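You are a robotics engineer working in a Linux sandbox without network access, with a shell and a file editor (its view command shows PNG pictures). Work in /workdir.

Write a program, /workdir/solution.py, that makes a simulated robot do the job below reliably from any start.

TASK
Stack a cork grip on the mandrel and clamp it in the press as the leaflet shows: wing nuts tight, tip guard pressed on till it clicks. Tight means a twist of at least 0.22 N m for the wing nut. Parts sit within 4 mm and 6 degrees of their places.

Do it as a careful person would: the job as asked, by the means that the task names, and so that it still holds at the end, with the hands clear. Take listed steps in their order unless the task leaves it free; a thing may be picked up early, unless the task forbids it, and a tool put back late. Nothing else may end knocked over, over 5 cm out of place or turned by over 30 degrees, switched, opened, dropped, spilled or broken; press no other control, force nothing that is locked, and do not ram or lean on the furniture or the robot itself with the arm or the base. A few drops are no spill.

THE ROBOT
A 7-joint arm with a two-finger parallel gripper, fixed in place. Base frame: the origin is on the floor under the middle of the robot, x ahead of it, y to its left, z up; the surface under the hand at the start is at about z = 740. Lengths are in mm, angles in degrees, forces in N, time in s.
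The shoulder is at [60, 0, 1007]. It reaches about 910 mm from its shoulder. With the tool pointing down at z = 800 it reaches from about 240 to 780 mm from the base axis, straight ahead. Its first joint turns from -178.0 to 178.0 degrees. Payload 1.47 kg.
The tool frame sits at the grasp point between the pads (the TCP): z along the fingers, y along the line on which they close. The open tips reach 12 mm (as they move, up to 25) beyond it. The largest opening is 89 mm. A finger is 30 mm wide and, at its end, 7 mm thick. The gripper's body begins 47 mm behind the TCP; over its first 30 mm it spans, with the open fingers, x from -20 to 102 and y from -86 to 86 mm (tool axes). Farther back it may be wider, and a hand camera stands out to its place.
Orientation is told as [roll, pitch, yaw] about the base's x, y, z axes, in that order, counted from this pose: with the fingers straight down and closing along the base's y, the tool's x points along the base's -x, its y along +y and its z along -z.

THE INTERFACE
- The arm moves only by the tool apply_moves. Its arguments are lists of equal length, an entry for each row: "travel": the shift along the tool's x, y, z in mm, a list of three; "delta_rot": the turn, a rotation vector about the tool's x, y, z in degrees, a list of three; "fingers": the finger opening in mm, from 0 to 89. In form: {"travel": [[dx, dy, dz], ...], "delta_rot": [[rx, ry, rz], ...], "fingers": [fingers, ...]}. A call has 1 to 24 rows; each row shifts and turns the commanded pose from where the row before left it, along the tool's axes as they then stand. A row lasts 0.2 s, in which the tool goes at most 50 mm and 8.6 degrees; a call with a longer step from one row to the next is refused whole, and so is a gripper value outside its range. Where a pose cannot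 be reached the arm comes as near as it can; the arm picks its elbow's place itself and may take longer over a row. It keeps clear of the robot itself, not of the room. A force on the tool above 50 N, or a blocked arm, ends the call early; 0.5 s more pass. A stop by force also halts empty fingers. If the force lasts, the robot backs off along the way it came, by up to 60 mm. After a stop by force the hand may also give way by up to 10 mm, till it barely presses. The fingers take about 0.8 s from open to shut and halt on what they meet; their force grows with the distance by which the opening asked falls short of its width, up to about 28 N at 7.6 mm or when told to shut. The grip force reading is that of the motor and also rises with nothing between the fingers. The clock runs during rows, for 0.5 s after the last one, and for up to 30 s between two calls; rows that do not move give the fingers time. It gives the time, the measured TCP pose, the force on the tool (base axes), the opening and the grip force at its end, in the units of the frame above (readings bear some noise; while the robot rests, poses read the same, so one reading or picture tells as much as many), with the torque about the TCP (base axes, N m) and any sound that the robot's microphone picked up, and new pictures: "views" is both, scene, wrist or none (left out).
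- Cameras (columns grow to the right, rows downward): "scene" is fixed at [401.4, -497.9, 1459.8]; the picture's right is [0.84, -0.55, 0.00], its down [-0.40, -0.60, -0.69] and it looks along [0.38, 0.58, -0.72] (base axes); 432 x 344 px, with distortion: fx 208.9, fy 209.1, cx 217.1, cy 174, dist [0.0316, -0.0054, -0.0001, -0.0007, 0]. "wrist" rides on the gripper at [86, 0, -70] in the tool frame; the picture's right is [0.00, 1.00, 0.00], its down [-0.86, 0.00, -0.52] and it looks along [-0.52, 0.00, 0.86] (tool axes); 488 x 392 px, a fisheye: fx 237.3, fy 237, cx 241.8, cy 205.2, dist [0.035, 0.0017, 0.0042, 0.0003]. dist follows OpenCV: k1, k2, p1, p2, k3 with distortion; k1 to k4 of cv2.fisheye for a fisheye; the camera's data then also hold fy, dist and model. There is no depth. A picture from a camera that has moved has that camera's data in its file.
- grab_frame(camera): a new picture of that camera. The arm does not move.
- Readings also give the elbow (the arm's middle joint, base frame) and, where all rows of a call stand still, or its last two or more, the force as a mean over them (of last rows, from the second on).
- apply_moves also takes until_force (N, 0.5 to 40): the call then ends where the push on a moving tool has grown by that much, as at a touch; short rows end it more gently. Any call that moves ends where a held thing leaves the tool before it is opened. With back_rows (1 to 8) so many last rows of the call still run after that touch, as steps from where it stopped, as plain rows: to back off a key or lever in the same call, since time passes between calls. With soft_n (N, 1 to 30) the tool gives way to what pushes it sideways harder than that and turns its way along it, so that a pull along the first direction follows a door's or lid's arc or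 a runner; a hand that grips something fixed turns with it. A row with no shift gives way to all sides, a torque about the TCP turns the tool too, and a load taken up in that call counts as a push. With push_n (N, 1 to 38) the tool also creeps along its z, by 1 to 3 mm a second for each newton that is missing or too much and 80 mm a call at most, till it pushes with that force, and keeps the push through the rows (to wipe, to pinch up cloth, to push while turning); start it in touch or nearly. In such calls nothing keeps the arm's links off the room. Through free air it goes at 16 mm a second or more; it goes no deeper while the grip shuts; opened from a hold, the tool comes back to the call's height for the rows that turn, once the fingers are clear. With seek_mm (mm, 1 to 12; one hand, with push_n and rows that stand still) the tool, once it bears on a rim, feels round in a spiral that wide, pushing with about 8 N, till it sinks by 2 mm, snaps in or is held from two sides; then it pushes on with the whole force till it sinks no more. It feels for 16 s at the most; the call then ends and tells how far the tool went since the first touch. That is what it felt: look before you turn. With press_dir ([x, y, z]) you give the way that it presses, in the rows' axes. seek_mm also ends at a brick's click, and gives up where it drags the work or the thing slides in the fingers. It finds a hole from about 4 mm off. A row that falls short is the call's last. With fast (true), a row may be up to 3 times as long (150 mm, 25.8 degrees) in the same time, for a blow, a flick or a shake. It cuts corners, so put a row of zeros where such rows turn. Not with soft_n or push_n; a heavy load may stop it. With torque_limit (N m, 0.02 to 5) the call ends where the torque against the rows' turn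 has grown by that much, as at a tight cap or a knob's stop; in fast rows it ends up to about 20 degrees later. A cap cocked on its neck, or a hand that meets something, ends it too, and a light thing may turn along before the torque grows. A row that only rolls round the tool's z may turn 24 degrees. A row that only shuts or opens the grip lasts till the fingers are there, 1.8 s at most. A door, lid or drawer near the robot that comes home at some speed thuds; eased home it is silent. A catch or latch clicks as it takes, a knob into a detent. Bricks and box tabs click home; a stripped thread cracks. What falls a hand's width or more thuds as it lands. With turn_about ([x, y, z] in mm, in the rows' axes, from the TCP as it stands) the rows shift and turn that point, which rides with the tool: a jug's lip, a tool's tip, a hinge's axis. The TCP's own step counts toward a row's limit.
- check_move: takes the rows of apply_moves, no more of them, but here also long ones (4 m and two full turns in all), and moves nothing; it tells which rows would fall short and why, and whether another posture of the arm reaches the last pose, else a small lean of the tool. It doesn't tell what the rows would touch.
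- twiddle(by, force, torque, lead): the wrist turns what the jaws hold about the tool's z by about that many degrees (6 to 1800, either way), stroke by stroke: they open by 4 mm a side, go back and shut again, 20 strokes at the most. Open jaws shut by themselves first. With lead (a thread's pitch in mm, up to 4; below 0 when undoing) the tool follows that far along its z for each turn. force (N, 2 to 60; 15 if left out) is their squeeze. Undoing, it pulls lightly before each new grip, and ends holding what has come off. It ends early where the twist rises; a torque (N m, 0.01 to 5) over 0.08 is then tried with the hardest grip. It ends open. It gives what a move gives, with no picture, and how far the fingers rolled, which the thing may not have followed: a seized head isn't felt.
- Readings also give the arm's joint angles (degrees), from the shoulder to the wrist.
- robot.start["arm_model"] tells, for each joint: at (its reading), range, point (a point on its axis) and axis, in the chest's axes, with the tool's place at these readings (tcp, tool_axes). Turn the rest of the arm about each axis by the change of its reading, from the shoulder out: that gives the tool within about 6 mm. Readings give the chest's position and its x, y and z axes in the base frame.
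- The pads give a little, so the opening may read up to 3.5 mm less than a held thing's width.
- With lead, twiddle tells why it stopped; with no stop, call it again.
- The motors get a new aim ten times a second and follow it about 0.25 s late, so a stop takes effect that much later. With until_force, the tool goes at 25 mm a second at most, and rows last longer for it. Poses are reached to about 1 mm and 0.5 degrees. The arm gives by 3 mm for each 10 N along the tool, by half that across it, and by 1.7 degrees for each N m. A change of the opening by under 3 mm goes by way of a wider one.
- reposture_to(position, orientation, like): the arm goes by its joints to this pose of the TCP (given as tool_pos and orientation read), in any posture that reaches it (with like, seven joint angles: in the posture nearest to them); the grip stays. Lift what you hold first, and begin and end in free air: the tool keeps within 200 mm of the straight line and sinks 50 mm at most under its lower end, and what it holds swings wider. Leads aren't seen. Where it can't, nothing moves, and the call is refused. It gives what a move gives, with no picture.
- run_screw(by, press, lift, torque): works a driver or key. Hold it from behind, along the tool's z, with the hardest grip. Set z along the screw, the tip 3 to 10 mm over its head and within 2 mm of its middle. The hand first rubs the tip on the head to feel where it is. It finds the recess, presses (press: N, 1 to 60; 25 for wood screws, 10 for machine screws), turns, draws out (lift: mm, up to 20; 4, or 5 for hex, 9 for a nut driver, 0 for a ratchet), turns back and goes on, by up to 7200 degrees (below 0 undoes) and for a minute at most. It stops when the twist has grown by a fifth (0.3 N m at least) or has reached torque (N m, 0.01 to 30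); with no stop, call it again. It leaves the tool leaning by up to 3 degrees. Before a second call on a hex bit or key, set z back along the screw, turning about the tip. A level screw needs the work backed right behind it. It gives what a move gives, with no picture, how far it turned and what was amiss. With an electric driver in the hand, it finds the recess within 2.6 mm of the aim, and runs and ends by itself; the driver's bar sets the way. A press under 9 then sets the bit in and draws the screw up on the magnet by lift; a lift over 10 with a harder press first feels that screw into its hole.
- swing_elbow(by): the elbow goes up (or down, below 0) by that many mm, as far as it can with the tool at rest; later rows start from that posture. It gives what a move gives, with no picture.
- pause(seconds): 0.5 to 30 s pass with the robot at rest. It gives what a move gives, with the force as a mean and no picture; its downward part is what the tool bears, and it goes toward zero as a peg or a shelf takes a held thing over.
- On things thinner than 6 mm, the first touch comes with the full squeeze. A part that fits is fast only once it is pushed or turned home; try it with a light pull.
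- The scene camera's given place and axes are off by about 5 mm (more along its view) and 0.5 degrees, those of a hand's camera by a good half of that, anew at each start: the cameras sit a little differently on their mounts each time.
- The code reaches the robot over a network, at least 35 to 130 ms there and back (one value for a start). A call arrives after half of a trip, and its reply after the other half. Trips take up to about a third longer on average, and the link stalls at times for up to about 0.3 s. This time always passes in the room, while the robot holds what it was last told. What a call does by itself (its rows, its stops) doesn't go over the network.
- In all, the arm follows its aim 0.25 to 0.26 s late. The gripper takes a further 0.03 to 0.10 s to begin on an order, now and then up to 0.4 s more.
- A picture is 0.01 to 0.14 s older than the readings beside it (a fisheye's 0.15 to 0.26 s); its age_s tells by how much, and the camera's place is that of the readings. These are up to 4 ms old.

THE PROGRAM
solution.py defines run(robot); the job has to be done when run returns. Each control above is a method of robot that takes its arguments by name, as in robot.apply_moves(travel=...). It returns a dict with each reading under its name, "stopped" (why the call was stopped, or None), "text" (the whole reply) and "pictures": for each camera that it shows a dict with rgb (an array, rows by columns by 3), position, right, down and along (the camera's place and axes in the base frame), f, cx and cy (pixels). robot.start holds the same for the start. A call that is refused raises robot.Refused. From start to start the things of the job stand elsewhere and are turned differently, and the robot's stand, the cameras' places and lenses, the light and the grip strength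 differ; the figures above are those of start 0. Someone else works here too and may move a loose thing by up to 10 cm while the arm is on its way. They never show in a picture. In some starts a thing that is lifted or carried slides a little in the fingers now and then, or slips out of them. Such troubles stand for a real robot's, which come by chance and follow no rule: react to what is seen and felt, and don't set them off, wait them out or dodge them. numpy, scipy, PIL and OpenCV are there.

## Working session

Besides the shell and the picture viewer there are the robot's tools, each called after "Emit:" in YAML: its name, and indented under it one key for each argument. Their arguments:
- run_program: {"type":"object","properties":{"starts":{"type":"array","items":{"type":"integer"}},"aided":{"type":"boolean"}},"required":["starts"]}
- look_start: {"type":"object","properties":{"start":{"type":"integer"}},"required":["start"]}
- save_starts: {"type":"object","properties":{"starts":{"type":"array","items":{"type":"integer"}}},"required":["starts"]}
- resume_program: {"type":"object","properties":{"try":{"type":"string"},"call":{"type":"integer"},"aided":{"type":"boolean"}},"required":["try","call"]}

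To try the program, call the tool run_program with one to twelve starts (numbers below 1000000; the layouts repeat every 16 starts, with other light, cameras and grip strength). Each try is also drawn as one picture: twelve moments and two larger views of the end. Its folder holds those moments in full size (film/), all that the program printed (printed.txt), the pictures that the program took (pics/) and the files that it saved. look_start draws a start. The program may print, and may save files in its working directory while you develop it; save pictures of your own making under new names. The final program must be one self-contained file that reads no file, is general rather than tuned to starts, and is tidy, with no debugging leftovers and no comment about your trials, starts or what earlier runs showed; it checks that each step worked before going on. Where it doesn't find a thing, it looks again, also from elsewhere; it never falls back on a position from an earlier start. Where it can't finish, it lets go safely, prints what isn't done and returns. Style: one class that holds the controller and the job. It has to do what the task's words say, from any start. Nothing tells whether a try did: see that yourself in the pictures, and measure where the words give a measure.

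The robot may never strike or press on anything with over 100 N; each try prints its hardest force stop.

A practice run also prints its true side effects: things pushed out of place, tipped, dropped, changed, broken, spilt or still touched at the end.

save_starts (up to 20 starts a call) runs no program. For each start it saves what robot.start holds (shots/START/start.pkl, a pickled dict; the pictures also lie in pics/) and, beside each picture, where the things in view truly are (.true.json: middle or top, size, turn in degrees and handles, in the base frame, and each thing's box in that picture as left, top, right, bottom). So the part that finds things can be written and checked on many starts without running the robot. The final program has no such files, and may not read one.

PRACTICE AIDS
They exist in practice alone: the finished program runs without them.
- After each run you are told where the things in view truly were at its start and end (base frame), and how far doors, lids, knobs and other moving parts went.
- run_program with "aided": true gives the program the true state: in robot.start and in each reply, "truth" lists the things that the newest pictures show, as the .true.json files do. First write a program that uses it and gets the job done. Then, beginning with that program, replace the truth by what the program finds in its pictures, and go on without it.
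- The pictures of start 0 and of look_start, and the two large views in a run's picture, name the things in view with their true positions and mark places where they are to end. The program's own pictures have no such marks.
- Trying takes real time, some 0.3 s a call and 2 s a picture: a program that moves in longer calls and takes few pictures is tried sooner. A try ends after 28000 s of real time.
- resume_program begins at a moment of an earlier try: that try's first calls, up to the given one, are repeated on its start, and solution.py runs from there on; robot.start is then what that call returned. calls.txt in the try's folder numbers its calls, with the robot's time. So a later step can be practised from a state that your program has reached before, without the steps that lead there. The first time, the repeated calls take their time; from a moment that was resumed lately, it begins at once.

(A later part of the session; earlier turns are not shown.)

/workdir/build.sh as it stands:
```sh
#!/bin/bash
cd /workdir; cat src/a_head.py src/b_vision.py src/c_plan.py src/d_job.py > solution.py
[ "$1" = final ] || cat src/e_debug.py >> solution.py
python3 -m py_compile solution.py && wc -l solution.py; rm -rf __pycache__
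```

```bash
cd /workdir && sed -n 1,340p src/d_job.py
```

```text
# ---------------------------------------------------------------- the job

class CorkGripJob:
    """Drives the arm through the leaflet's steps. A step that goes wrong raises RuntimeError and is tried again."""

    def __init__(self, robot):
        self.robot = robot
        self.troubles = (RuntimeError, ValueError, robot.Refused)
        self.opening = 89.0
        self.mount = None
        self.held = None
        self.heard = ""
        self.fixed, self.parts, self.others = {}, [], np.empty((0, 3))
        self.surveys = 0
        self.handled = False
        self.placed = 0
        self.nuts = []
        self.clamped = False
        self.read(robot.start)
        self.aim = self.pose

    # ---- moving

    def read(self, reply):
        self.reply = reply
        axes = Rotation.from_euler("xyz", reply["orientation"], degrees=True).as_matrix() * [-1, 1, -1]
        position = np.array(reply["tool_pos"], float)
        self.pose = np.r_[position, hand_angles(axes, bearing(position) - reply["joint angles"][6])]
        self.heard += str(reply.get("heard", ""))

    def send(self, rows, goal, trust=0.3, views="none", **limits):
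        """Run rows of (shift, turn) towards the goal; True if a limit ended them early.

        `trust` is how far the measured pose corrects the idea of where the arm was sent.
        """
        for first in range(0, len(rows), 24):
            part = np.array(rows[first:first + 24], float)
            self.read(self.robot.apply_moves(travel=part[:, :3].tolist(), delta_rot=part[:, 3:].tolist(),
                                             fingers=[float(self.opening)] * len(part),
                                             views=views if first + 24 >= len(rows) else "none", **limits))
            short = any("out of reach" in key for key in self.reply)
            if short or self.reply["stopped"]:
                trust = 1
                break
        self.aim = goal + trust * (self.pose - goal)
        if self.held and self.reply["finger_gap"] < 0.6 * self.held.width:
            kind, self.held = self.held.kind, None
            raise RuntimeError(f"the {kind} left the fingers")
        if short and norm((self.pose - goal)[:3]) > 3:
            raise RuntimeError("a pose was out of reach")
        if self.reply["stopped"] and not limits:
            raise RuntimeError(f"a move was {self.reply['stopped']}")
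        return bool(self.reply["stopped"])

    def move(self, *poses, step=45.0, rest=0, **options):
        """Go through these poses in straight lines."""
        path = [self.aim]
        for pose in poses:
            change = pose - path[-1]
            count = int(np.ceil(max(norm(change[:3]) / step, norm(change[3:]) / 7.5, 1)))
            path += list(np.linspace(path[-1], pose, count + 1)[1:])
        path = np.array(path + [path[-1]] * rest)
        axes = Rotation.from_matrix(hand_axes(path))
        rows = np.hstack([axes[:-1].inv().apply(np.diff(path[:, :3], axis=0)),
                          (axes[:-1].inv() * axes[1:]).as_rotvec(degrees=True)])
        far = norm(path[:, :3] - path[0, :3]).max() > 100
        return self.send(rows.round(4), path[-1], trust=0.8 if far else 0.3, **options)

    def spin(self, angle, step=22.5, advance=0.0, **limits):
        """Roll the upright hand clockwise, sinking by `advance`."""
        count = int(np.ceil(max(abs(angle) / step, 1)))
        rows = [[0, 0, advance / count, 0, 0, angle / count]] * count
        return self.send(rows, self.aim - [0, 0, advance, angle, 0, 0], **limits)

    def fingers(self, opening):
        if opening != self.opening:
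            self.opening = opening
            self.send([np.zeros(6)], self.aim, trust=0)
        return self.reply["finger_gap"]

    def straighten(self):
        """Go to the ready pose, in the posture that leaves every joint the most room."""
        self.read(self.robot.reposture_to(position=READY[:3].tolist(), orientation=[0, 0, 180], like=READY_JOINTS))
        self.aim = self.pose

    def travel(self, *poses, opening=None, **options):
        """Rise clear of the press, unwind the shoulder if it has swung round, then go through these poses."""
        if self.aim[2] < TRAVEL_Z - 25:
            self.move(*([lifted(self.aim, 60)] if self.aim[2] < TABLE + 80 else []), aloft(self.aim))
        if abs(self.reply["joint angles"][2]) > 65:
            self.move(READY)
            self.straighten()
        if opening is not None:
            self.opening = opening
        way = np.linspace(self.aim, poses[0], 7)[1:-1]
        self.move(*(map(aloft, way) if overreach(way).max() > 0 else []), *poses, **options)

    def look(self, pose, far=False):
        """The hand camera's view from this pose."""
        (self.travel if far else self.move)(pose, rest=2, views="wrist")
        return make_view(self.reply, np.zeros(6) if self.mount is None else self.mount)

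    # ---- finding things

    def survey(self):
        """Look over the whole mat, each time from other places, and list what lies on it."""
        swing = (0, 9, -9)[self.surveys % 3]
        self.surveys += 1
        poses = [np.r_[radius * level(angle + swing)[:2], TABLE + 290, angle + swing, tilt, 0] for radius, angle, tilt in
                 ((430, 0, 15), (430, -38, 15), (690, -28, 24), (720, 0, 26), (690, 28, 24), (430, 38, 15))]
        poses += [np.array([x, y + 3 * swing, TABLE + 260, heading, tilt, 0.0]) for x, y, heading, tilt in
                  ((560, 130, 100, 10), (600, 0, 0, 0), (560, -130, -100, 10))]
        self.travel(poses[0], opening=89)
        views = [self.look(pose, far=True) for pose in poses]
        if self.mount is None:
            holes, heights = holes_of(read_map(views, {})[0])
            if len(holes) < 4:
                raise RuntimeError("too few parts are in sight")
            self.mount, _ = calibrate(views, holes, heights)
        parts, self.others = read_map(views, self.fixed)
        for part in parts:
            if part.kind not in self.fixed:
                sharpen(part, views)
        self.fixed = {part.kind: part for part in parts if part.kind in ("press", "holder") and part.strength > 0.42}
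        if len(self.fixed) < 2:
            raise RuntimeError("the press or the mandrel's holder is not in sight")
        strays = [part for part in parts if self.handled and part.kind in BODY and not any(
            old.kind == part.kind and not tipped(old) and norm(old.place - part.place) < 4 for old in self.parts)]
        self.parts = [part for part in parts if part.kind not in self.fixed and part.strength > 0.42]
        if self.handled and not self.placed:
            self.parts += filter(None, [find_rod(views, self.others)])
        for part in strays:
            self.look_closely(part, views)

    def near_views(self, point):
        """Views of a point on the mat from all round it, as far as the hand gets there."""
        points = self.obstacles()
        for side in (-135, -45, 45, 135):
            poses = np.array([np.r_[point + out * level(heading) + height * UP, heading, tilt, 0]
                              for height, out, tilt in ((60, 30, 0), (60, 30, 15), (60, 0, 25), (120, 40, 0), (120, 0, 25))
                              for heading in bearing(point) + side + np.array([0, -20, 20])])
            for pose in poses[overreach(poses) < -10]:
                if clearance(np.linspace(pose, aloft(pose), 8), 70, points).min() > 0.8:
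                    self.travel(aloft(pose), opening=70)
                    yield self.look(pose)
                    break

    def look_closely(self, part, far_views=()):
        """See from nearby what a part that may have fallen is and which way up it lies, and list it so."""
        point = on_mat(middle_of(part))
        views = list(self.near_views(point))
        views += sorted(far_views, key=lambda view: norm(view.eye - point))[:max(0, 3 - len(views))]
        self.forget(part)
        kinds = LOOK_ALIKE.get("plain" if part.kind == "long" else part.kind, [part.kind])
        postures = [(kind, angle) for kind in kinds for angle in (0, *RESTS[kind])]
        if part.kind not in STACK:
            postures += [(kind, 90) for kind in dict.fromkeys(STACK) if self.missing(kind)]
        part = find_posture(views, point, postures)
        if part.strength > (0.5 if part.kind in STACK else 0.64):
            self.parts.append(part)

    def forget(self, part):
        self.parts = [other for other in self.parts if other is not part]

    def missing(self, kind):
        """Whether fewer parts of this kind lie on the mat than are still needed."""
        return sum(part.kind == kind for part in self.parts) < ORDER[self.placed:].count(kind)

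    def obstacles(self, but=None):
        things = [part for part in self.parts if part is not but] + [self.fixed["holder"]]
        if not self.placed and self.missing("mandrel"):
            things.append(Record(kind="mandrel", place=self.fixed["holder"].place, axes=np.eye(3)))
        return np.vstack([self.others, assembly(self.fixed["press"], self.placed), *map(surface, things)])

    def on_press(self, height, along=0.0):
        """The point at this height over the press's middle, or that far along towards a post."""
        press = self.fixed["press"]
        return np.r_[(press.place + along * press.axes[:, 0])[:2], height]

    def press_heading(self):
        """The heading square to the press that points away from the robot."""
        return wrap(bearing(self.fixed["press"].axes[:, 1]), 180)

    def stack_top(self):
        return BASE_TOP + sum(HEIGHT[kind] for kind in ORDER[:self.placed] if kind in STACK or kind == "bar")

    def looks_at(self, point):
        """Slanting views of a point on the press, from one side after another."""
        for swing in (0, 35):
            heading, beyond = self.press_heading() + swing, 20 + 0.3 * (POST_TOP - point[2])
            pose = np.r_[point[:2] + beyond * level(heading)[:2], TRAVEL_Z + 10, heading, 0, 0]
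            yield self.look(aloft(pose), far=True)

    def tip_pose(self, heading):
        """A pose from which the camera sees the mandrel's tip past whatever the hand holds."""
        if not self.held:
            return np.r_[self.on_press(MANDREL_TOP + 65) - 20 * level(heading), heading, 0, 0]
        back = 20 + 0.4 * abs(self.held.lean[0])
        return self.carrying(self.on_press(MANDREL_TOP + 38) - back * level(heading), heading)

    # ---- handling parts

    def best_grasp(self, kind):
        grasps = [plan_grasp(part, self.obstacles(but=part)) for part in self.parts if part.kind == kind]
        if not any(grasps):
            raise RuntimeError(f"no {kind} part is {'within reach' if grasps else 'in sight'}")
        return min(filter(None, grasps), key=lambda grasp: grasp.cost)

    def pick(self, kind):
        """Take up the easiest part of this kind, upright and squarely; else it is first set down the right way."""
        for _ in range(5):
            grasp = self.best_grasp(kind)
            self.take(grasp)
            if not grasp.pose[5] and not self.held.fallen:
                return
            self.put_down()
        raise RuntimeError(f"the {kind} cannot be gripped squarely")

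    def take(self, grasp):
        part = grasp.part
        self.travel(aloft(grasp.pose), opening=grasp.opening)
        view = self.look(lifted(grasp.pose, LOOK_HEIGHT))
        seen, yaw = part.place, bearing(part.axes[:, 0])
        if tipped(part):
            found = fit([view], part.kind, part.place, part.axes, [5, 1, 0, 0, 0, 1], turn(yaw * UP), model=all_round)
        else:
            found = fit([view], part.kind, part.place, part.axes, [11, 11, 0, 0, 0, dict(nut=15, bar=3).get(part.kind, 0)])
        part.place, part.axes, strength = found
        if strength < (0.47 if tipped(part) else 0.55) or norm(part.place - seen) > 6:
            raise RuntimeError(f"the {part.kind} part is no longer where it was")
        pose = grasp_pose(part, grasp.pose[3:] + [wrap(bearing(part.axes[:, 0]) - yaw), 0, 0], grasp.width, grasp.along)
        self.move(lifted(pose, 28))
        if self.move(pose, step=5, until_force=6) and self.pose[2] > pose[2] + 2.5:
            raise RuntimeError(f"the fingers met something over the {part.kind} part")
        if norm((self.pose - pose)[:3]) > 1.2:
            self.move(pose)
        gap = self.fingers(0)
        if not -3.5 < gap - grasp.width < 3:
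            self.fingers(grasp.opening)
            raise RuntimeError(f"the fingers closed to {gap:.0f} mm at the {part.kind} part")
        self.forget(part)
        self.hold(part, grasp.width)
        if self.held.fallen and grasp.rest is not None:
            self.held.lean[0] += grasp.rest - grasp.pose[4]
        self.move(lifted(pose, LOOK_HEIGHT), aloft(pose))

    def hold(self, part, width):
        """Note how the part lies in the closed fingers; `lean` is the hand's tilt and roll for carrying it."""
        tool, level_hand = hand_axes(self.pose), abs(self.pose[5]) < 2
        offset = (part.place - self.pose[:3]) @ tool
        if level_hand and abs(offset[1]) < 4:
            offset[1] = 0
        yaw = wrap(bearing(part.axes[:, 0]) - self.pose[3], 180) if part.kind == "nut" else 0.0
        self.held = Record(kind=part.kind, width=width, offset=offset, axes=tool.T @ part.axes, yaw=yaw,
                           lean=self.pose[4:] * [1, not level_hand], fallen=tipped(part) > 0, height_known=False)
        self.handled = True

    def carrying(self, foot, heading):
        """The hand pose that holds the part with its foot here."""
        pose = np.r_[foot, heading, self.held.lean]
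        pose[:3] -= hand_axes(pose) @ self.held.offset
        return pose

    def foot(self):
        return self.pose[:3] + hand_axes(self.pose) @ self.held.offset

    def check_hold(self, pose):
        """Go to this pose, see whether the part has slid in the fingers, and return the view.

        One picture cannot tell a slide along the fingers from one across them, so the first is
        assumed until a touch has told the part's height.
        """
        view, held = self.look(pose), self.held
        axes, frame = turn((self.pose[3] + held.yaw) * UP), turn(self.pose[3] * UP)

        def slide(span, along):
            place = fit([view], held.kind, self.foot(), axes, [*span, 0, 0, 0], along, held=True)[0]
            return (place - self.foot()) @ view.tool

        shift = slide([10, 1.5, 0], frame) if held.height_known else slide([0, 1.5, 10], view.tool)
        if norm(shift[::2]) < (2.5 if held.kind == "nut" else 1.2):
            shift = slide([1.5, 1.5, 0], frame) if held.kind in STACK else np.zeros(3)
        held.offset = held.offset + shift * [1, 0, 1]
        if held.kind in STACK:
            # The fingers centre a ring, so if it shows to one side, it is the camera that sits off.
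            self.mount[1] -= 0.6 * np.clip(shift[1], -1, 1)
            set_mount(view, self.mount)
        return view

    def settled(self, pose):
        """The held part as it will rest on the mat once it is let go at this pose."""
        held, tool = self.held, hand_axes(pose)
        part = Record(kind=held.kind, place=pose[:3] + tool @ held.offset, axes=tool @ held.axes)
        if held.fallen and 45 < tipped(part) < 135:
            angle = min(RESTS[part.kind], key=lambda rest: abs(rest - tipped(part)))
            part.place, part.axes = lying(part.kind, on_mat(middle_of(part)), bearing(part.axes[:, 2]), angle)
        else:
            part.place = on_mat(middle_of(part) if held.fallen else part.place)
            part.axes = turn(bearing(part.axes[:, 0]) * UP)
        return part

    def landing(self):
        """The pose that sets the held part on the mat with room all round, as near the hand as may be.

        A part that stays on its side is laid across the arm's reach, where the tilted hand can stand it up.
        """
        held, points = self.held, self.obstacles()
        spots = lattice((330, -400, TABLE), (560, 400, TABLE), (12, 41, 1))
        poses = np.array([self.carrying(spot, bearing(spot) + swing) for spot in spots if 390 < norm(spot[:2]) < 600
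                          for swing in ((0, -90, 90) if held.fallen else (0,))])
        tools = hand_axes(poses)
        shape = surface(Record(kind=held.kind, place=held.offset, axes=held.axes))[::3]
        body = poses[:, None, :2] + (shape @ tools.transpose(0, 2, 1))[..., :2]
        room = np.minimum(KDTree(points[:, :2]).query(body)[0], body[..., 0] - 230).min(1)
        across = abs((tools @ held.axes[:, 2] * level(bearing(poses))).sum(-1)) < 0.7
        order = np.argsort(0.02 * norm((poses - self.pose)[:, :2]) - np.minimum(room, 60))
        for pose in poses[order][(across & (wrist_at_ease(poses) | (not held.fallen)))[order]]:
            path, part = np.linspace(pose, aloft(pose), 8), self.settled(pose)
            if overreach(path).max() <= 0 and clearance(path, held.width + 11, points).min() > 0.7:
                if not tipped(part) or (grasp := plan_grasp(part, points)) and grasp.cost < 90:
                    return pose
        raise RuntimeError("there is no free place on the mat")

    def put_down(self):
        """Set the held part on a free place of the mat, or the upright mandrel back in its holder."""
        held = self.held
        if held.kind == "mandrel" and not held.fallen:
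            self.move_mandrel(self.on_press(TABLE), self.fixed["holder"].place + HOLDER_HEIGHT * UP)
            return
        if held.kind == "mandrel":
            held.lean[0] = wrap(bearing(held.axes[::2, 2]), 180)
        pose = self.landing()
        self.travel(aloft(pose), lifted(pose, 45 if held.fallen else 22))
        self.move(lifted(pose, -12), step=3, until_force=4)
        self.parts.append(self.settled(self.pose))
        self.release()
        if held.fallen and held.kind != "mandrel":
            self.look_closely(self.parts[-1])
```

```bash
cd /workdir && sed -n 340,670p src/d_job.py; cat mkexp.sh; ls runs | tail -5; ls runs/$(ls runs | tail -1)
```

```text
    def release(self, spare=11):
        width, self.held = self.held.width, None
        self.fingers(width + spare)

    def touch_down(self, point, heading, depth, force=3.0, lift=0):
        """Lower the held part's foot onto this point until it meets something, by `depth` past it at most."""
        hover = self.foot()[2] + lift if lift else point[2] + 7
        self.move(*([lifted(self.aim, lift)] if lift else []), self.carrying(np.r_[point[:2], hover], heading))
        self.move(self.carrying(point - depth * UP, heading), step=1.5, until_force=force)
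        return self.foot()

    def note_height(self, felt, true):
        """Correct the idea of the hold from a touch: the foot was at the true height, not at the one reckoned."""
        self.held.offset = self.held.offset + np.clip(true - felt, -10, 10) * UP @ hand_axes(self.pose)
        self.held.height_known = True

    def feel_in(self, mouth, heading, sink, tries, force=3.0):
        """Lower the held part at `mouth` until its foot is `sink` below it, always at the likeliest untried spot."""
        spots = lattice((-5, -5), (5, 5), (41, 41))
        belief = np.exp(-norm(spots) ** 2 / 1.6) + 0.05 * np.exp(-norm(spots) ** 2 / 14)
        heights = []
        for _ in range(tries):
            chance = ndimage.gaussian_filter(belief.reshape(41, 41), 3)
            foot = self.touch_down(mouth + [*spots[chance.argmax()], 0], heading, sink + 3, force, 3.5 * bool(heights))
            if foot[2] < mouth[2] - sink:
                return True
            belief *= 1 - 0.9 * np.exp(-norm(mouth[:2] + spots - foot[:2]) ** 4)
            heights.append(foot[2])
        self.note_height(max(heights), mouth[2])
        self.move(lifted(self.aim, 14))
        return False

    # ---- the steps

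    def find_parts(self):
        for _ in range(3):
            self.survey()
            if not any(map(self.missing, ORDER[1:])):
                break
        self.nuts = [Record(place=self.on_press(POST_TOP, x), yaw=0.0) for x in (POST_SPACING, -POST_SPACING)]

    def fetch_awkward_parts(self):
        """Bring forward the parts that the growing stack would bar the arm from."""
        for part in list(self.parts):
            last = max(index for index, kind in enumerate(ORDER) if kind == part.kind)
            later = plan_grasp(part, np.vstack([self.others, surface(self.fixed["holder"]),
                                                assembly(self.fixed["press"], last)]))
            if not later or later.cost > 30:
                now = plan_grasp(part, self.obstacles(but=part))
                if now and (not later or later.cost > now.cost + 30):
                    self.take(now)
                    self.put_down()

    def stand_mandrel(self):
        for _ in range(3):
            if any(part.kind == "mandrel" for part in self.parts):
                self.raise_mandrel()
        holder = self.fixed["holder"].place
        pose = np.r_[holder[:2], MANDREL_TOP - 10, bearing(holder), 20, 0]
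        pose[:3] -= 8 * hand_axes(pose)[:, 2]
        self.travel(lifted(pose, 60), opening=40)
        if self.move(pose, step=5, until_force=5):
            raise RuntimeError("the fingers met the mandrel's top")
        self.move(pose)
        if abs(self.fingers(0) - WIDTH["mandrel"]) > 2.5:
            self.fingers(40)
            raise RuntimeError("the mandrel is not in its holder")
        self.hold(Record(kind="mandrel", place=holder + 5 * UP, axes=np.eye(3)), WIDTH["mandrel"])
        self.move_mandrel(holder, self.on_press(BASE_TOP))

    def move_mandrel(self, start, mouth):
        """Carry the mandrel low over the mat, pass between the posts, and stand it in the hole at `mouth`."""
        heading, out, middle = self.aim[3], level(self.press_heading()), self.on_press(TABLE)
        beside = middle + 50 * out * np.sign((self.fixed["holder"].place - middle) @ out)
        self.move(lifted(self.aim, max(TABLE + 35 - self.foot()[2], 1)), step=8)
        self.move(*[self.carrying(np.r_[point[:2], TABLE + 55], heading) for point in (start, beside, mouth)], step=30)
        if not self.seat_mandrel(mouth, heading):
            raise RuntimeError("the mandrel does not go into the hole")

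    def seat_mandrel(self, mouth, heading):
        """Feel the held mandrel into the hole at `mouth` and let go of it; False if the hole is not found."""
        for tries in (4, 6, 9, 12):
            view = self.look(self.carrying(mouth + 10 * UP + 11 * level(heading + 90), heading))
            foot = find_foot(view, self.foot(), self.pose[3])
            if foot is not None and norm(foot - self.foot()) > 2:
                self.held.offset = (foot - view.tcp) @ view.tool
            if self.feel_in(mouth, heading, 10, tries, force=2.0):
                self.move(lifted(self.aim, -20), step=1.5, until_force=5)
                self.release(34)
                return True
        return False

    def raise_mandrel(self):
        """Take the fallen mandrel off the mat and stand it in its holder, or first lay it where that can be done."""
        grasp = self.best_grasp("mandrel")
        self.take(grasp)
        if grasp.rest is None:
            self.put_down()
            return
        holder, out = self.fixed["holder"].place, self.press_heading()
        heading = out + 130 * np.sign((holder - self.fixed["press"].place) @ level(out + 90))
        aside = holder - 230 * level(out)
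        way = [self.carrying(point, heading) for point in (aside + 240 * UP, aside + 75 * UP, holder + 75 * UP)]
        self.travel(*way, step=30)
        if not self.seat_mandrel(holder + HOLDER_HEIGHT * UP, heading):
            self.move(*way[::-1], step=30)
            raise RuntimeError("the mandrel does not go into its holder")
        self.move(self.aim + np.r_[80 * level(heading), 0, 0, 0])

    def mandrel_stands(self):
        views = (self.look(self.tip_pose(self.press_heading() + swing), far=True) for swing in (0, 35))
        return any(find_tip(view, self.on_press(MANDREL_TOP)) is not None for view in views)

    def thread_on_tip(self, heading, sink):
        """Bring the held part over the mandrel and feel it on."""
        middle = self.on_press(MANDREL_TOP)
        self.travel(aloft(self.tip_pose(heading)))
        for tries, swing in ((3, 0), (5, 15), (8, -15), (12, 0)):
            if self.held.kind == "bar":
                # The bar hides the tip, but by now the rings hold the mandrel upright.
                self.check_hold(self.tip_pose(heading))
                tip = middle
            else:
                tip = find_tip(self.check_hold(self.tip_pose(heading + swing)), middle)
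            if tip is not None and self.feel_in(tip, heading, sink, tries):
                return
        raise RuntimeError(f"the {self.held.kind} part does not go on the mandrel")

    def add_ring(self):
        self.pick(ORDER[self.placed])
        heading = self.press_heading()
        self.thread_on_tip(heading, 9)
        self.move(self.carrying(self.on_press(max(self.stack_top() + 1, MANDREL_TOP - 46)), heading), step=5, until_force=5)
        self.release()

    def part_sits(self):
        """Whether the ring or bar whose turn it is shows better on the stack than the face it should cover."""
        kind, seat = ORDER[self.placed], self.on_press(self.stack_top())
        axes, span = self.fixed["press"].axes, [0.7, 1.2, 1.5, 0, 0, 0]
        shape, place = ("bar", seat) if kind == "bar" else ("top", seat + HEIGHT[kind] * UP)
        return any(fit([view], shape, place, axes, span)[2] > fit([view], "top", seat, axes, span)[2]
                   for view in self.looks_at(seat))

    def add_bar(self):
        self.pick("bar")
        square = self.press_heading() + 90 * (1 if self.pose[3] > self.press_heading() else -1)
        for heading in (square, square + 1, square - 1):
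            self.thread_on_tip(heading, 7)
            if self.feel_in(self.on_press(POST_TOP), heading, 3, 10, force=4.0):
                for _ in range(3):
                    self.move(lifted(self.aim, self.stack_top() - 9 - self.foot()[2]), step=3, until_force=6)
                    if self.foot()[2] < self.stack_top() + 2:
                        break
                self.release()
                return
        raise RuntimeError("the bar does not go over the posts")

    def next_nut(self):
        return self.nuts[self.placed - ORDER.index("nut")]

    def add_nut(self, nut=None):
        """Set a nut on its post; it has found the thread when it sits lower than on the post's rim."""
        nut = nut or self.next_nut()
        self.pick("nut")
        heading, post = self.press_heading(), np.r_[nut.place[:2], POST_TOP]
        self.travel(aloft(self.carrying(post, heading)))
        for tries in (5, 8, 12):
            self.check_hold(self.carrying(post + 25 * UP, heading))
            rim = self.touch_down(post - 5 * level(heading), heading, 12)
            self.note_height(rim[2], POST_TOP)
            self.move(lifted(self.aim, 5))
            if abs(rim[2] - POST_TOP) < 2 and self.feel_in(post, heading, 1.15, tries):
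                nut.place, nut.yaw = post - 1.8 * UP, self.pose[3] + self.held.yaw
                self.release(30 if self.held.width < 20 else 8)
                return
        raise RuntimeError("the nut does not go on its post")

    def nut_sits(self, nut=None):
        nut = nut or self.next_nut()
        for view in self.looks_at(nut.place):
            _, axes, strength = fit([view], "nut", nut.place, turn(nut.yaw * UP), [1, 1, 2, 0, 0, 75])
            if strength > 0.58:
                nut.yaw = bearing(axes[:, 0])
                return True
        return False

    def grip_wings(self, nut):
        """Shut the fingers on the nut's wings with the wrist wound back; returns how far it can turn from there."""
        end = bearing(nut.place) - 85
        heading = end + 15 + (nut.yaw - end - 15) % 180
        pose = np.r_[nut.place + 35.3 * UP, heading, 0, 0]
        self.fingers(46)
        if norm((self.aim - pose)[:3]) > 5:
            self.move(lifted(self.aim, max(1, pose[2] + 25 - self.aim[2])), lifted(pose, 25), pose)
        else:
            self.spin(self.aim[3] - heading)
        if norm((self.pose - pose)[:3]) > 1 or norm((self.pose - pose)[3:]) > 1:
            self.move(pose)
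        if not 1.5 < self.fingers(0) < 13:
            raise RuntimeError("the fingers did not close on a nut's wings")
        return heading - end

    def turn_nut(self, nut, angle, step, **limits):
        """Turn the gripped nut and follow it down its thread; True if a limit ended the turn early."""
        before = self.pose[3]
        stopped = self.spin(angle, step, angle * PITCH / 360, **limits)
        nut.place, nut.yaw = nut.place - (before - self.pose[3]) * PITCH / 360 * UP, self.pose[3]
        return stopped

    def screw_down(self, nut, height):
        """Run a nut down, stroke by stroke, until it is at this height or bears on the bar."""
        for _ in range(30):
            left = (nut.place[2] - height) * 360 / PITCH
            if left < 15:
                return
            step = 22.5 if nut.place[2] > self.stack_top() + 0.5 else 9.0
            stopped = self.turn_nut(nut, min(self.grip_wings(nut), left), step, torque_limit=0.3)
            if stopped and nut.place[2] < self.stack_top() + 2.5:
                return
        raise RuntimeError("a nut binds on its post")

    def tighten(self, nut):
        """Give a nut one stroke in small steps; True once it stands against the full twist with the hand at rest."""
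        for _ in range(min(int(self.grip_wings(nut) / 14), 8)):
            self.turn_nut(nut, 14, 5.0)
            if self.reply["torque"][2] > TIGHT:
                return True
        return False

    def clamp(self):
        """Run both nuts down to the bar, then tighten them in turn, the higher one first so that the bar stays level."""
        for nut in self.nuts:
            if not self.nut_sits(nut):
                self.add_nut(nut)
        self.screw_down(self.nuts[0], self.stack_top() + 0.4)
        self.screw_down(self.nuts[1], self.stack_top() - 1.5)
        loose = self.nuts
        for _ in range(20):
            nut = max(loose, key=lambda nut: nut.place[2])
            if self.tighten(nut):
                loose = [other for other in loose if other is not nut]
            if not loose:
                self.fingers(46)
                return
        raise RuntimeError("a nut turns without getting tight")

    def add_guard(self):
        self.pick("guard")
        self.heard = ""
        self.thread_on_tip(self.press_heading(), 6)
        for force in (15, 22):
            self.move(lifted(self.aim, -14), step=1, until_force=force)
            if "snap" in self.heard:
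                break
        self.release(16)

    def guard_sits(self):
        seat = self.on_press(MANDREL_TOP - 12)
        for view in self.looks_at(seat):
            place, _, strength = fit([view], "guard", seat, np.eye(3), [0.6, 1.2, 10, 0, 0, 0])
            if strength > 0.5 and abs(place[2] - seat[2]) < 3:
                return "snap" in self.heard
        return False

    # ---- the whole job

    def attempt(self, name, action, check=None):
        """Do a step until it has worked, looking over the mat anew after each failure."""
        for count in range(7):
            try:
                if count:
                    self.let_go()
                    self.survey()
                    if check and self.missing(name) and check():
                        return
                action()
                if not check or check():
                    return
                print(f"{name}: it is not seen in its place")
            except self.troubles as trouble:
                print(f"{name}: {trouble}")
        raise RuntimeError(f"gave up at: {name}")

    def let_go(self):
        if self.held:
            self.put_down()
        self.fingers(max(self.opening, 40))
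        self.travel(aloft(self.aim))

    def get_ready(self):
        self.straighten()
        self.attempt("finding the parts", self.find_parts)
        self.attempt("fetching parts", self.fetch_awkward_parts)

    def assemble(self):
        steps = dict(mandrel=(self.stand_mandrel, self.mandrel_stands), bar=(self.add_bar, self.part_sits),
                     nut=(self.add_nut, self.nut_sits), guard=(self.add_guard, self.guard_sits))
        while self.placed < len(ORDER):
            kind = ORDER[self.placed]
            if kind == "guard":
                self.attempt("tightening", self.clamp)
                self.clamped = True
            self.attempt(kind, *steps.get(kind, (self.add_ring, self.part_sits)))
            self.placed += 1

    def withdraw(self):
        """Set down whatever is still held and take the open hand away from the work."""
        for _ in range(3):
            try:
                self.let_go()
                self.travel(READY - [150, 0, 0, 0, 0, 0], opening=89)
                return
            except self.troubles as trouble:
                print(f"withdrawing: {trouble}")

    def run(self):
        try:
            self.get_ready()
            self.assemble()
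            print("Done: the grip is stacked and clamped, and the tip guard is on.")
        except self.troubles as trouble:
            left = ORDER[self.placed:-1] + ([] if self.clamped else ["tightening"]) + ["guard"]
            print(f"Stopped ({trouble}). Not done: {', '.join(left)}.")
        self.withdraw()


def run(robot):
    CorkGripJob(robot).run()
#!/bin/bash
# mkexp.sh state.pkl [exp.py]
cd /workdir; ./build.sh
python3 - "$1" <<'P' >> solution.py
import sys
print("RESUME =", repr(open(sys.argv[1],'rb').read()))
P
[ -n "$2" ] && cat "$2" >> solution.py
python3 -m py_compile solution.py; rm -rf __pycache__
037_start13
037_start2
037_start3
037_start6
037_start8
calls.txt
film
film.png
log.txt
pics
printed.txt
solution.py
```

```bash
cd /workdir && ./build.sh
```

```text
1479 solution.py
```

Emit:
run_program:
  starts: [105,107,110,114]
  aided: true

```text
start 105: the program ran to its end; ended at 826 s after 464 calls; force stops 0; side effects: none; picture: runs/038_start105/film.png
truly, at the start (base frame, mm): steel mandrel middle [731.0, 148.0, 851.0], turned 90.0 degrees; black cork ring middle [474.0, 299.0, 746.0], turned 47.0 degrees; red cork ring middle [736.0, -362.0, 746.0], turned 13.0 degrees; plain cork ring middle [474.0, -134.0, 746.0], turned 176.0 degrees; plain cork ring middle [418.0, 90.0, 746.0], turned 92.0 degrees; long cork ring middle [491.0, 195.0, 753.0], turned -9.0 degrees; green cork ring middle [536.0, -188.0, 746.0], turned -138.0 degrees; long cork ring middle [749.0, 40.0, 753.0], turned -118.0 degrees; plain cork ring middle [540.0, 383.0, 746.0], turned 88.0 degrees; red cork ring middle [652.0, -362.0, 746.0], turned 119.0 degrees; black cork ring middle [806.0, -23.0, 746.0], turned 1.0 degrees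; press bar middle [718.0, -139.0, 747.0], turned 66.0 degrees; wing nut middle [570.0, 171.0, 750.0], turned -53.0 degrees; wing nut middle [434.0, -444.0, 750.0], turned 137.0 degrees; tip guard middle [736.0, -25.0, 749.0], turned -42.0 degrees
truly, at the end (base frame, mm): black cork ring middle [600.0, -20.0, 771.0], turned 12.0 degrees; red cork ring middle [600.0, -20.0, 898.0], turned 41.0 degrees; plain cork ring middle [600.0, -20.0, 809.0], turned -155.0 degrees; plain cork ring middle [600.0, -20.0, 797.0], turned 67.0 degrees; long cork ring middle [600.0, -20.0, 828.0], turned -54.0 degrees; green cork ring middle [600.0, -20.0, 847.0], turned -114.0 degrees; long cork ring middle [600.0, -20.0, 866.0], turned -116.0 degrees; plain cork ring middle [600.0, -20.0, 885.0], turned 54.0 degrees; red cork ring middle [600.0, -20.0, 784.0], turned 147.0 degrees; press bar middle [601.0, -21.0, 925.0], turned 90.0 degrees; wing nut middle [600.0, -80.0, 941.0], turned -19.0 degrees; wing nut middle [600.0, 40.0, 943.0], turned -74.0 degrees; tip guard middle [601.0, -20.0, 952.0], turned -43.0 degrees; cork grip leaflet middle [909.0, -355.0, 873.0], turned -90.0 degrees
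nut: the nut left the fingers
guard: the fingers closed to 0 mm at the guard part
Done: the grip is stacked and clamped, and the tip guard is on.
probe 932.61 [0.25, 0.34, 0.44, 0.37]
probe 931.48 [0.79, 0.82, 0.89, 0.84]
real 959

start 107: the program ran to its end; ended at 830 s after 480 calls; force stops 0; side effects: none; picture: runs/038_start107/film.png
truly, at the start (base frame, mm): steel mandrel middle [731.0, 98.0, 851.0], turned 90.0 degrees; black cork ring middle [404.0, 17.0, 746.0], turned -104.0 degrees; red cork ring middle [725.0, -216.0, 746.0], turned 133.0 degrees; plain cork ring middle [530.0, -169.0, 746.0], turned 124.0 degrees; plain cork ring middle [484.0, -74.0, 746.0], turned 61.0 degrees; long cork ring middle [586.0, 246.0, 753.0], turned -139.0 degrees; green cork ring middle [498.0, 32.0, 746.0], turned 11.0 degrees; long cork ring middle [635.0, 131.0, 753.0], turned 112.0 degrees; plain cork ring middle [751.0, 299.0, 746.0], turned 80.0 degrees; red cork ring middle [518.0, -490.0, 746.0], turned -31.0 degrees; black cork ring middle [798.0, 180.0, 746.0], turned 13.0 degrees; press bar middle [644.0, -406.0, 747.0], turned 86.0 degrees; wing nut middle [461.0, -392.0, 750.0], turned -81.0 degrees; tip guard middle [609.0, -245.0, 749.0], turned 99.0 degrees
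truly, at the end (base frame, mm): black cork ring middle [600.0, -70.0, 771.0], turned -97.0 degrees; red cork ring middle [601.0, -70.0, 898.0], turned -165.0 degrees; plain cork ring middle [600.0, -70.0, 797.0], turned 132.0 degrees; plain cork ring middle [600.0, -70.0, 809.0], turned 63.0 degrees; long cork ring middle [600.0, -70.0, 828.0], turned 167.0 degrees; green cork ring middle [600.0, -70.0, 847.0], turned 16.0 degrees; long cork ring middle [600.0, -70.0, 866.0], turned 113.0 degrees; plain cork ring middle [601.0, -70.0, 885.0], turned 57.0 degrees; red cork ring middle [600.0, -70.0, 784.0], turned 13.0 degrees; press bar middle [601.0, -70.0, 925.0], turned 90.0 degrees; wing nut middle [600.0, -130.0, 941.0], turned -22.0 degrees; wing nut middle [600.0, -10.0, 943.0], turned 114.0 degrees; tip guard middle [601.0, -70.0, 952.0], turned 121.0 degrees; cork grip leaflet middle [875.0, -308.0, 873.0], turned -91.0 degrees
red: the fingers closed to 0 mm at the red part
Done: the grip is stacked and clamped, and the tip guard is on.
probe 932.61 [0.28, 0.41, 0.41, 0.43]
probe 931.48 [0.82, 0.9, 0.85, 0.9]
real 989

start 110: the program ran to its end; ended at 959 s after 525 calls; force stops 0; side effects: none; picture: runs/038_start110/film.png
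truly, at the start (base frame, mm): steel mandrel middle [731.0, -2.0, 851.0], turned 90.0 degrees; black cork ring middle [592.0, 73.0, 746.0], turned 132.0 degrees; red cork ring middle [426.0, -159.0, 746.0], turned 178.0 degrees; plain cork ring middle [882.0, 170.0, 746.0], turned -77.0 degrees; plain cork ring middle [362.0, -363.0, 746.0], turned -39.0 degrees; long cork ring middle [650.0, 183.0, 753.0], turned 178.0 degrees; green cork ring middle [476.0, -79.0, 746.0], turned -136.0 degrees; long cork ring middle [529.0, -219.0, 753.0], turned 85.0 degrees; plain cork ring middle [357.0, 29.0, 746.0], turned 98.0 degrees; red cork ring middle [673.0, -367.0, 746.0], turned 118.0 degrees; black cork ring middle [833.0, 33.0, 746.0], turned -175.0 degrees; press bar middle [818.0, -176.0, 747.0], turned 2.0 degrees; wing nut middle [360.0, -70.0, 750.0], turned 98.0 degrees; wing nut middle [650.0, -286.0, 750.0], turned -172.0 degrees; tip guard middle [377.0, -457.0, 749.0], turned 108.0 degrees
truly, at the end (base frame, mm): black cork ring middle [600.0, -170.0, 771.0], turned 135.0 degrees; red cork ring middle [600.0, -170.0, 784.0], turned -179.0 degrees; plain cork ring middle [601.0, -170.0, 885.0], turned -85.0 degrees; plain cork ring middle [600.0, -170.0, 797.0], turned 13.0 degrees; long cork ring middle [600.0, -170.0, 828.0], turned 177.0 degrees; green cork ring middle [600.0, -170.0, 847.0], turned -134.0 degrees; long cork ring middle [601.0, -170.0, 866.0], turned -125.0 degrees; plain cork ring middle [600.0, -170.0, 809.0], turned -45.0 degrees; red cork ring middle [601.0, -170.0, 898.0], turned 155.0 degrees; press bar middle [600.0, -171.0, 925.0], turned 90.0 degrees; wing nut middle [600.0, -230.0, 941.0], turned -26.0 degrees; wing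 nut middle [600.0, -110.0, 943.0], turned -53.0 degrees; tip guard middle [600.0, -170.0, 952.0], turned 159.0 degrees; cork grip leaflet middle [848.0, -515.0, 873.0], turned -81.0 degrees
plain: the plain left the fingers
plain: the plain part does not go on the mandrel
red: the fingers closed to 0 mm at the red part
Done: the grip is stacked and clamped, and the tip guard is on.
probe 932.66 [0.27, 0.4, 0.47, 0.45]
probe 931.48 [0.7, 0.8, 0.85, 0.86]
real 1300

start 114: the program ran to its end; ended at 712 s after 411 calls; force stops 0; side effects: none; picture: runs/038_start114/film.png
truly, at the start (base frame, mm): steel mandrel middle [731.0, 198.0, 851.0], turned 90.0 degrees; black cork ring middle [747.0, 100.0, 746.0], turned 75.0 degrees; red cork ring middle [376.0, -105.0, 746.0], turned -171.0 degrees; plain cork ring middle [525.0, 330.0, 746.0], turned 45.0 degrees; plain cork ring middle [512.0, 42.0, 746.0], turned -4.0 degrees; long cork ring middle [679.0, 277.0, 753.0], turned 138.0 degrees; green cork ring middle [585.0, -264.0, 746.0], turned 114.0 degrees; long cork ring middle [628.0, 471.0, 753.0], turned 173.0 degrees; plain cork ring middle [505.0, 267.0, 746.0], turned 72.0 degrees; red cork ring middle [392.0, -389.0, 746.0], turned -162.0 degrees; black cork ring middle [804.0, 4.0, 746.0], turned 63.0 degrees; press bar middle [714.0, -278.0, 747.0], turned 100.0 degrees; wing nut middle [619.0, 377.0, 750.0], turned -55.0 degrees; wing nut middle [643.0, -109.0, 750.0], turned 37.0 degrees; tip guard middle [466.0, -3.0, 749.0], turned -47.0 degrees
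truly, at the end (base frame, mm): black cork ring middle [600.0, 30.0, 771.0], turned 86.0 degrees; red cork ring middle [600.0, 30.0, 784.0], turned -152.0 degrees; plain cork ring middle [600.0, 30.0, 797.0], turned 17.0 degrees; long cork ring middle [600.0, 30.0, 828.0], turned 109.0 degrees; green cork ring middle [600.0, 30.0, 847.0], turned 119.0 degrees; long cork ring middle [600.0, 30.0, 866.0], turned 135.0 degrees; plain cork ring middle [600.0, 30.0, 809.0], turned 44.0 degrees; press bar middle [600.0, 29.0, 925.0], turned 90.0 degrees; wing nut middle [600.0, -30.0, 941.0], turned 135.0 degrees; tip guard middle [600.0, 30.0, 952.0], turned -24.0 degrees; cork grip leaflet middle [890.0, -291.0, 873.0], turned -93.0 degrees
guard: the guard left the fingers
Done: the grip is stacked and clamped, and the tip guard is on.
probe 932.66 [0.26, 0.33, 0.4, 0.42]
probe 931.48 [0.72, 0.73, 0.82, 0.83]
real 911
```

```bash
cd /workdir && grep -n -v "^ *[0-9.]* *\(move\|look\|survey\|near_views\|fingers\|grip_wings\|turn_nut\)" runs/038_start110/log.txt | grep -n "plain\|!\|posture\|landing" | head -60
```

```text
4:14:   29.3 parts [-2.3  0.4 -1.3  0.3 -0.  -0.1] bar 818 -176 0.94; plain 357 28 0.85; plain 882 169 0.90; red 427 -159 0.98; long 649 182 0.87; plain 362 -363 0.82; red 673 -366 1.01; long 530 -219 0.84; green 475 -79 0.78; black 833 33 0.78; black 592 73 0.76; guard 377 -459 1.00; nut 360 -70 0.85; nut 651 -287 0.78; press 600 -170 0.74; holder 730 0 0.68;
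16:26:   50.4 > landing real 55
17:27:   50.4 < landing [ 496.8 -319.7  767.5  -32.8   -0.1    0. ]
90:106:  135.2 > attempt plain real 129
91:107:  135.2 > take ('plain', np.float64(0.0), array([356.8,  28.3, 766.1,   4.5,   0. ,   0. ]), 31.5, 45.5, 6.35, 0, 0) real 130
94:110:  139.7   fit take plain [356.5  28.6 740. ] d [-0.2  0.2  0. ] [0. 0. 0.] s 0.84 true ([357.0, 29.0, 746.0], [740.0, 753.0], 98.0, 0)
104:130:  177.3 > look_closely ('plain', array([ 536.9, -153.2,  740. ])) real 168
106:141:  204.2   posture 3 [ 536.9 -153.2  740. ] -> plain 0.0 0 [ 537.4 -153.2  746.4] s 0.85 true ([537.0, -153.0, 746.0], [740.0, 753.0], 150.0, 0)
107:142:  204.2 parts [-2.3  0.4 -1.3  0.3 -0.  -0.1] bar 818 -176 0.93; plain 882 169 0.89; plain 362 -363 0.82; long 650 183 0.85; red 674 -367 0.97; long 529 -219 0.81; green 476 -79 0.78; black 833 33 0.79; guard 377 -459 1.00; nut 360 -70 0.80; nut 498 -321 0.83; plain 537 -153 0.85; press 600 -170 0.74; holder 730 0 0.68;
108:143:  204.2 > take ('plain', np.float64(0.0), array([ 361.9, -363. ,  766.1,  -45.1,    0. ,    0. ]), 31.5, 45.5, 6.35, 0, 0) real 186
112:147:  216.9   fit take plain [ 361.6 -362.6  740. ] d [-0.4  0.5  0. ] [0. 0. 0.] s 0.82 true ([362.0, -363.0, 746.0], [740.0, 753.0], -39.0, 0)
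119:154:  225.9   fit slide plain [ 580.7 -170.2  992.1] d [ 0.  -0.2  0.2] [0. 0. 0.] s 0.81 true ([581.0, -171.0, 999.0], [992.0, 1005.0], 7.0, 1)
120:155:  225.9   fit slide plain [ 580.9 -170.3  992.3] d [0.2 0.1 0. ] [0. 0. 0.] s 0.81 true ([581.0, -171.0, 999.0], [992.0, 1005.0], 7.0, 1)
134:171:  239.7 > attempt plain real 215
135:172:  239.7 > take ('plain', np.float64(0.0), array([ 534.5, -153.9,  767.7, -165.9,   -7. ,    0. ]), 31.5, 45.5, 6.35, -7, 8) real 215
138:175:  247.0   fit take plain [ 537.9 -152.5  740. ] d [0.5 0.6 0. ] [0. 0. 0.] s 0.86 true ([537.0, -153.0, 746.0], [740.0, 753.0], 150.0, 0)
146:183:  260.3   fit slide plain [ 576.8 -169.6  991.5] d [-0.   0.2  0.3] [0. 0. 0.] s 0.76 true ([578.0, -169.0, 998.0], [992.0, 1005.0], -45.0, 0)
147:184:  260.3   fit slide plain [ 577.  -169.6  991.8] d [ 0.2 -0.2  0. ] [0. 0. 0.] s 0.75 true ([578.0, -169.0, 998.0], [992.0, 1005.0], -45.0, 0)
150:187:  262.0   fit slide plain [ 578.2 -175.7  991.5] d [-0.   0.   0.3] [0. 0. 0.] s 0.79 true ([579.0, -175.0, 998.0], [992.0, 1005.0], -30.0, 0)
151:188:  262.0   fit slide plain [ 578.5 -175.7  991.8] d [ 0.2 -0.   0. ] [0. 0. 0.] s 0.78 true ([579.0, -175.0, 998.0], [992.0, 1005.0], -30.0, 0)
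154:191:  263.8   fit slide plain [ 578.4 -163.3  992. ] d [ 0.  -0.   0.7] [0. 0. 0.] s 0.78 true ([579.0, -163.0, 999.0], [993.0, 1006.0], -60.0, 0)
155:192:  263.8   fit slide plain [ 579.1 -163.5  992.7] d [ 0.7 -0.   0. ] [0. 0. 0.] s 0.76 true ([579.0, -163.0, 999.0], [993.0, 1006.0], -60.0, 0)
158:195:  265.3   fit slide plain [ 576.7 -168.5  993.8] d [-0.  -0.2 -0.2] [0. 0. 0.] s 0.72 true ([577.0, -169.0, 1000.0], [994.0, 1007.0], -45.0, 0)
159:196:  265.3   fit slide plain [ 576.  -168.8  993.6] d [-0.7 -0.   0. ] [0. 0. 0.] s 0.74 true ([577.0, -169.0, 1000.0], [994.0, 1007.0], -45.0, 0)
163:200:  265.3 > landing real 241
164:201:  265.3 < landing [ 438.  -181.4  766.6  -22.5   -7.    -0. ]
171:218:  300.0 parts [-2.3  0.3 -1.3  0.3 -0.  -0.1] bar 818 -176 0.91; long 529 -219 0.87; long 650 183 0.87; plain 435 -181 0.85; red 673 -367 1.03; plain 882 170 0.90; green 476 -79 0.75; black 833 33 0.81; nut 360 -69 0.85; guard 377 -458 0.99; nut 498 -321 0.79; press 600 -170 0.74; holder 730 0 0.68;
172:219:  300.0 > take ('plain', np.float64(0.0), array([ 435. , -180.7,  766.1,  -22.6,    0. ,    0. ]), 31.5, 45.5, 6.35, 0, 0) real 278
175:222:  308.1   fit take plain [ 435. -180.  740.] d [-0.   0.7  0. ] [0. 0. 0.] s 0.82 true ([435.0, -181.0, 746.0], [740.0, 753.0], -68.0, 0)
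182:229:  316.5   fit slide plain [ 579.8 -168.8  992. ] d [-0.  -0.   0.2] [0. 0. 0.] s 0.79 true ([580.0, -169.0, 998.0], [992.0, 1005.0], -45.0, 0)
183:230:  316.5   fit slide plain [ 579.8 -168.7  992.2] d [-0.   0.1  0. ] [0. 0. 0.] s 0.79 true ([580.0, -169.0, 998.0], [992.0, 1005.0], -45.0, 0)
278:333:  419.6 > attempt plain real 403
279:334:  419.6 > take ('plain', np.float64(0.0), array([876.8, 168.7, 770.2,  10.9,  37. ,   0. ]), 31.5, 45.5, 6.35, 37, 17) real 403
282:337:  423.8   fit take plain [881.3 169.1 740. ] d [-0.3 -0.6  0. ] [0. 0. 0.] s 0.83 true ([882.0, 170.0, 746.0], [740.0, 753.0], -77.0, 0)
290:345:  436.2   fit slide plain [ 565.7 -170.2  992.5] d [-0. -0. -0.] [0. 0. 0.] s 0.70 true ([566.0, -170.0, 999.0], [992.0, 1005.0], -88.0, 0)
291:346:  436.2   fit slide plain [ 565.8 -170.2  992.5] d [0. 0. 0.] [0. 0. 0.] s 0.70 true ([566.0, -170.0, 999.0], [992.0, 1005.0], -88.0, 0)
315:372:  459.4 !  take the fingers closed to 0 mm at the red part
321:399:  521.4   posture 4 [ 600.5 -392.7  740. ] -> red 0.0 0 [ 600.4 -392.2  746.4] s 0.95 true ([600.0, -392.0, 746.0], [740.0, 753.0], 121.0, 0)
388:470:  596.1 > landing real 570
389:471:  596.1 < landing [560.7  44.3 770.2   4.1  16.8  -4.8]
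```

```bash
cd /workdir && n=$(grep -n "does not go on the mandrel" runs/038_start110/log.txt | head -1 | cut -d: -f1); sed -n "$((n-110)),$((n+5))p" runs/038_start110/log.txt | cut -c1-250
```

```text
sed: invalid option -- '1'
Usage: sed [OPTION]... {script-only-if-no-other-script} [input-file]...

  -n, --quiet, --silent
                 suppress automatic printing of pattern space
      --debug
                 annotate program execution
  -e script, --expression=script
                 add the script to the commands to be executed
  -f script-file, --file=script-file
                 add the contents of script-file to the commands to be executed
  --follow-symlinks
                 follow symlinks when processing in place
  -i[SUFFIX], --in-place[=SUFFIX]
                 edit files in place (makes backup if SUFFIX supplied)
  -l N, --line-length=N
                 specify the desired line-wrap length for the 'l' command
  --posix
                 disable all GNU extensions.
  -E, -r, --regexp-extended
                 use extended regular expressions in the script
                 (for portability use POSIX -E).
  -s, --separate
                 consider files as separate rather than as a single,
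                 continuous long stream.
      --sandbox
                 operate in sandbox mode (disable e/r/w commands).
  -u, --unbuffered
                 load minimal amounts of data from the input files and flush
                 the output buffers more often
  -z, --null-data
                 separate lines by NUL characters
      --help     display this help and exit
      --version  output version information and exit

If no -e, --expression, -f, or --file option is given, then the first
non-option argument is taken as the sed script to interpret.  All
remaining arguments are names of input files; if no input files are
specified, then the standard input is read.

GNU sed home page: <https://www.gnu.org/software/sed/>.
General help using GNU software: <https://www.gnu.org/gethelp/>.
```

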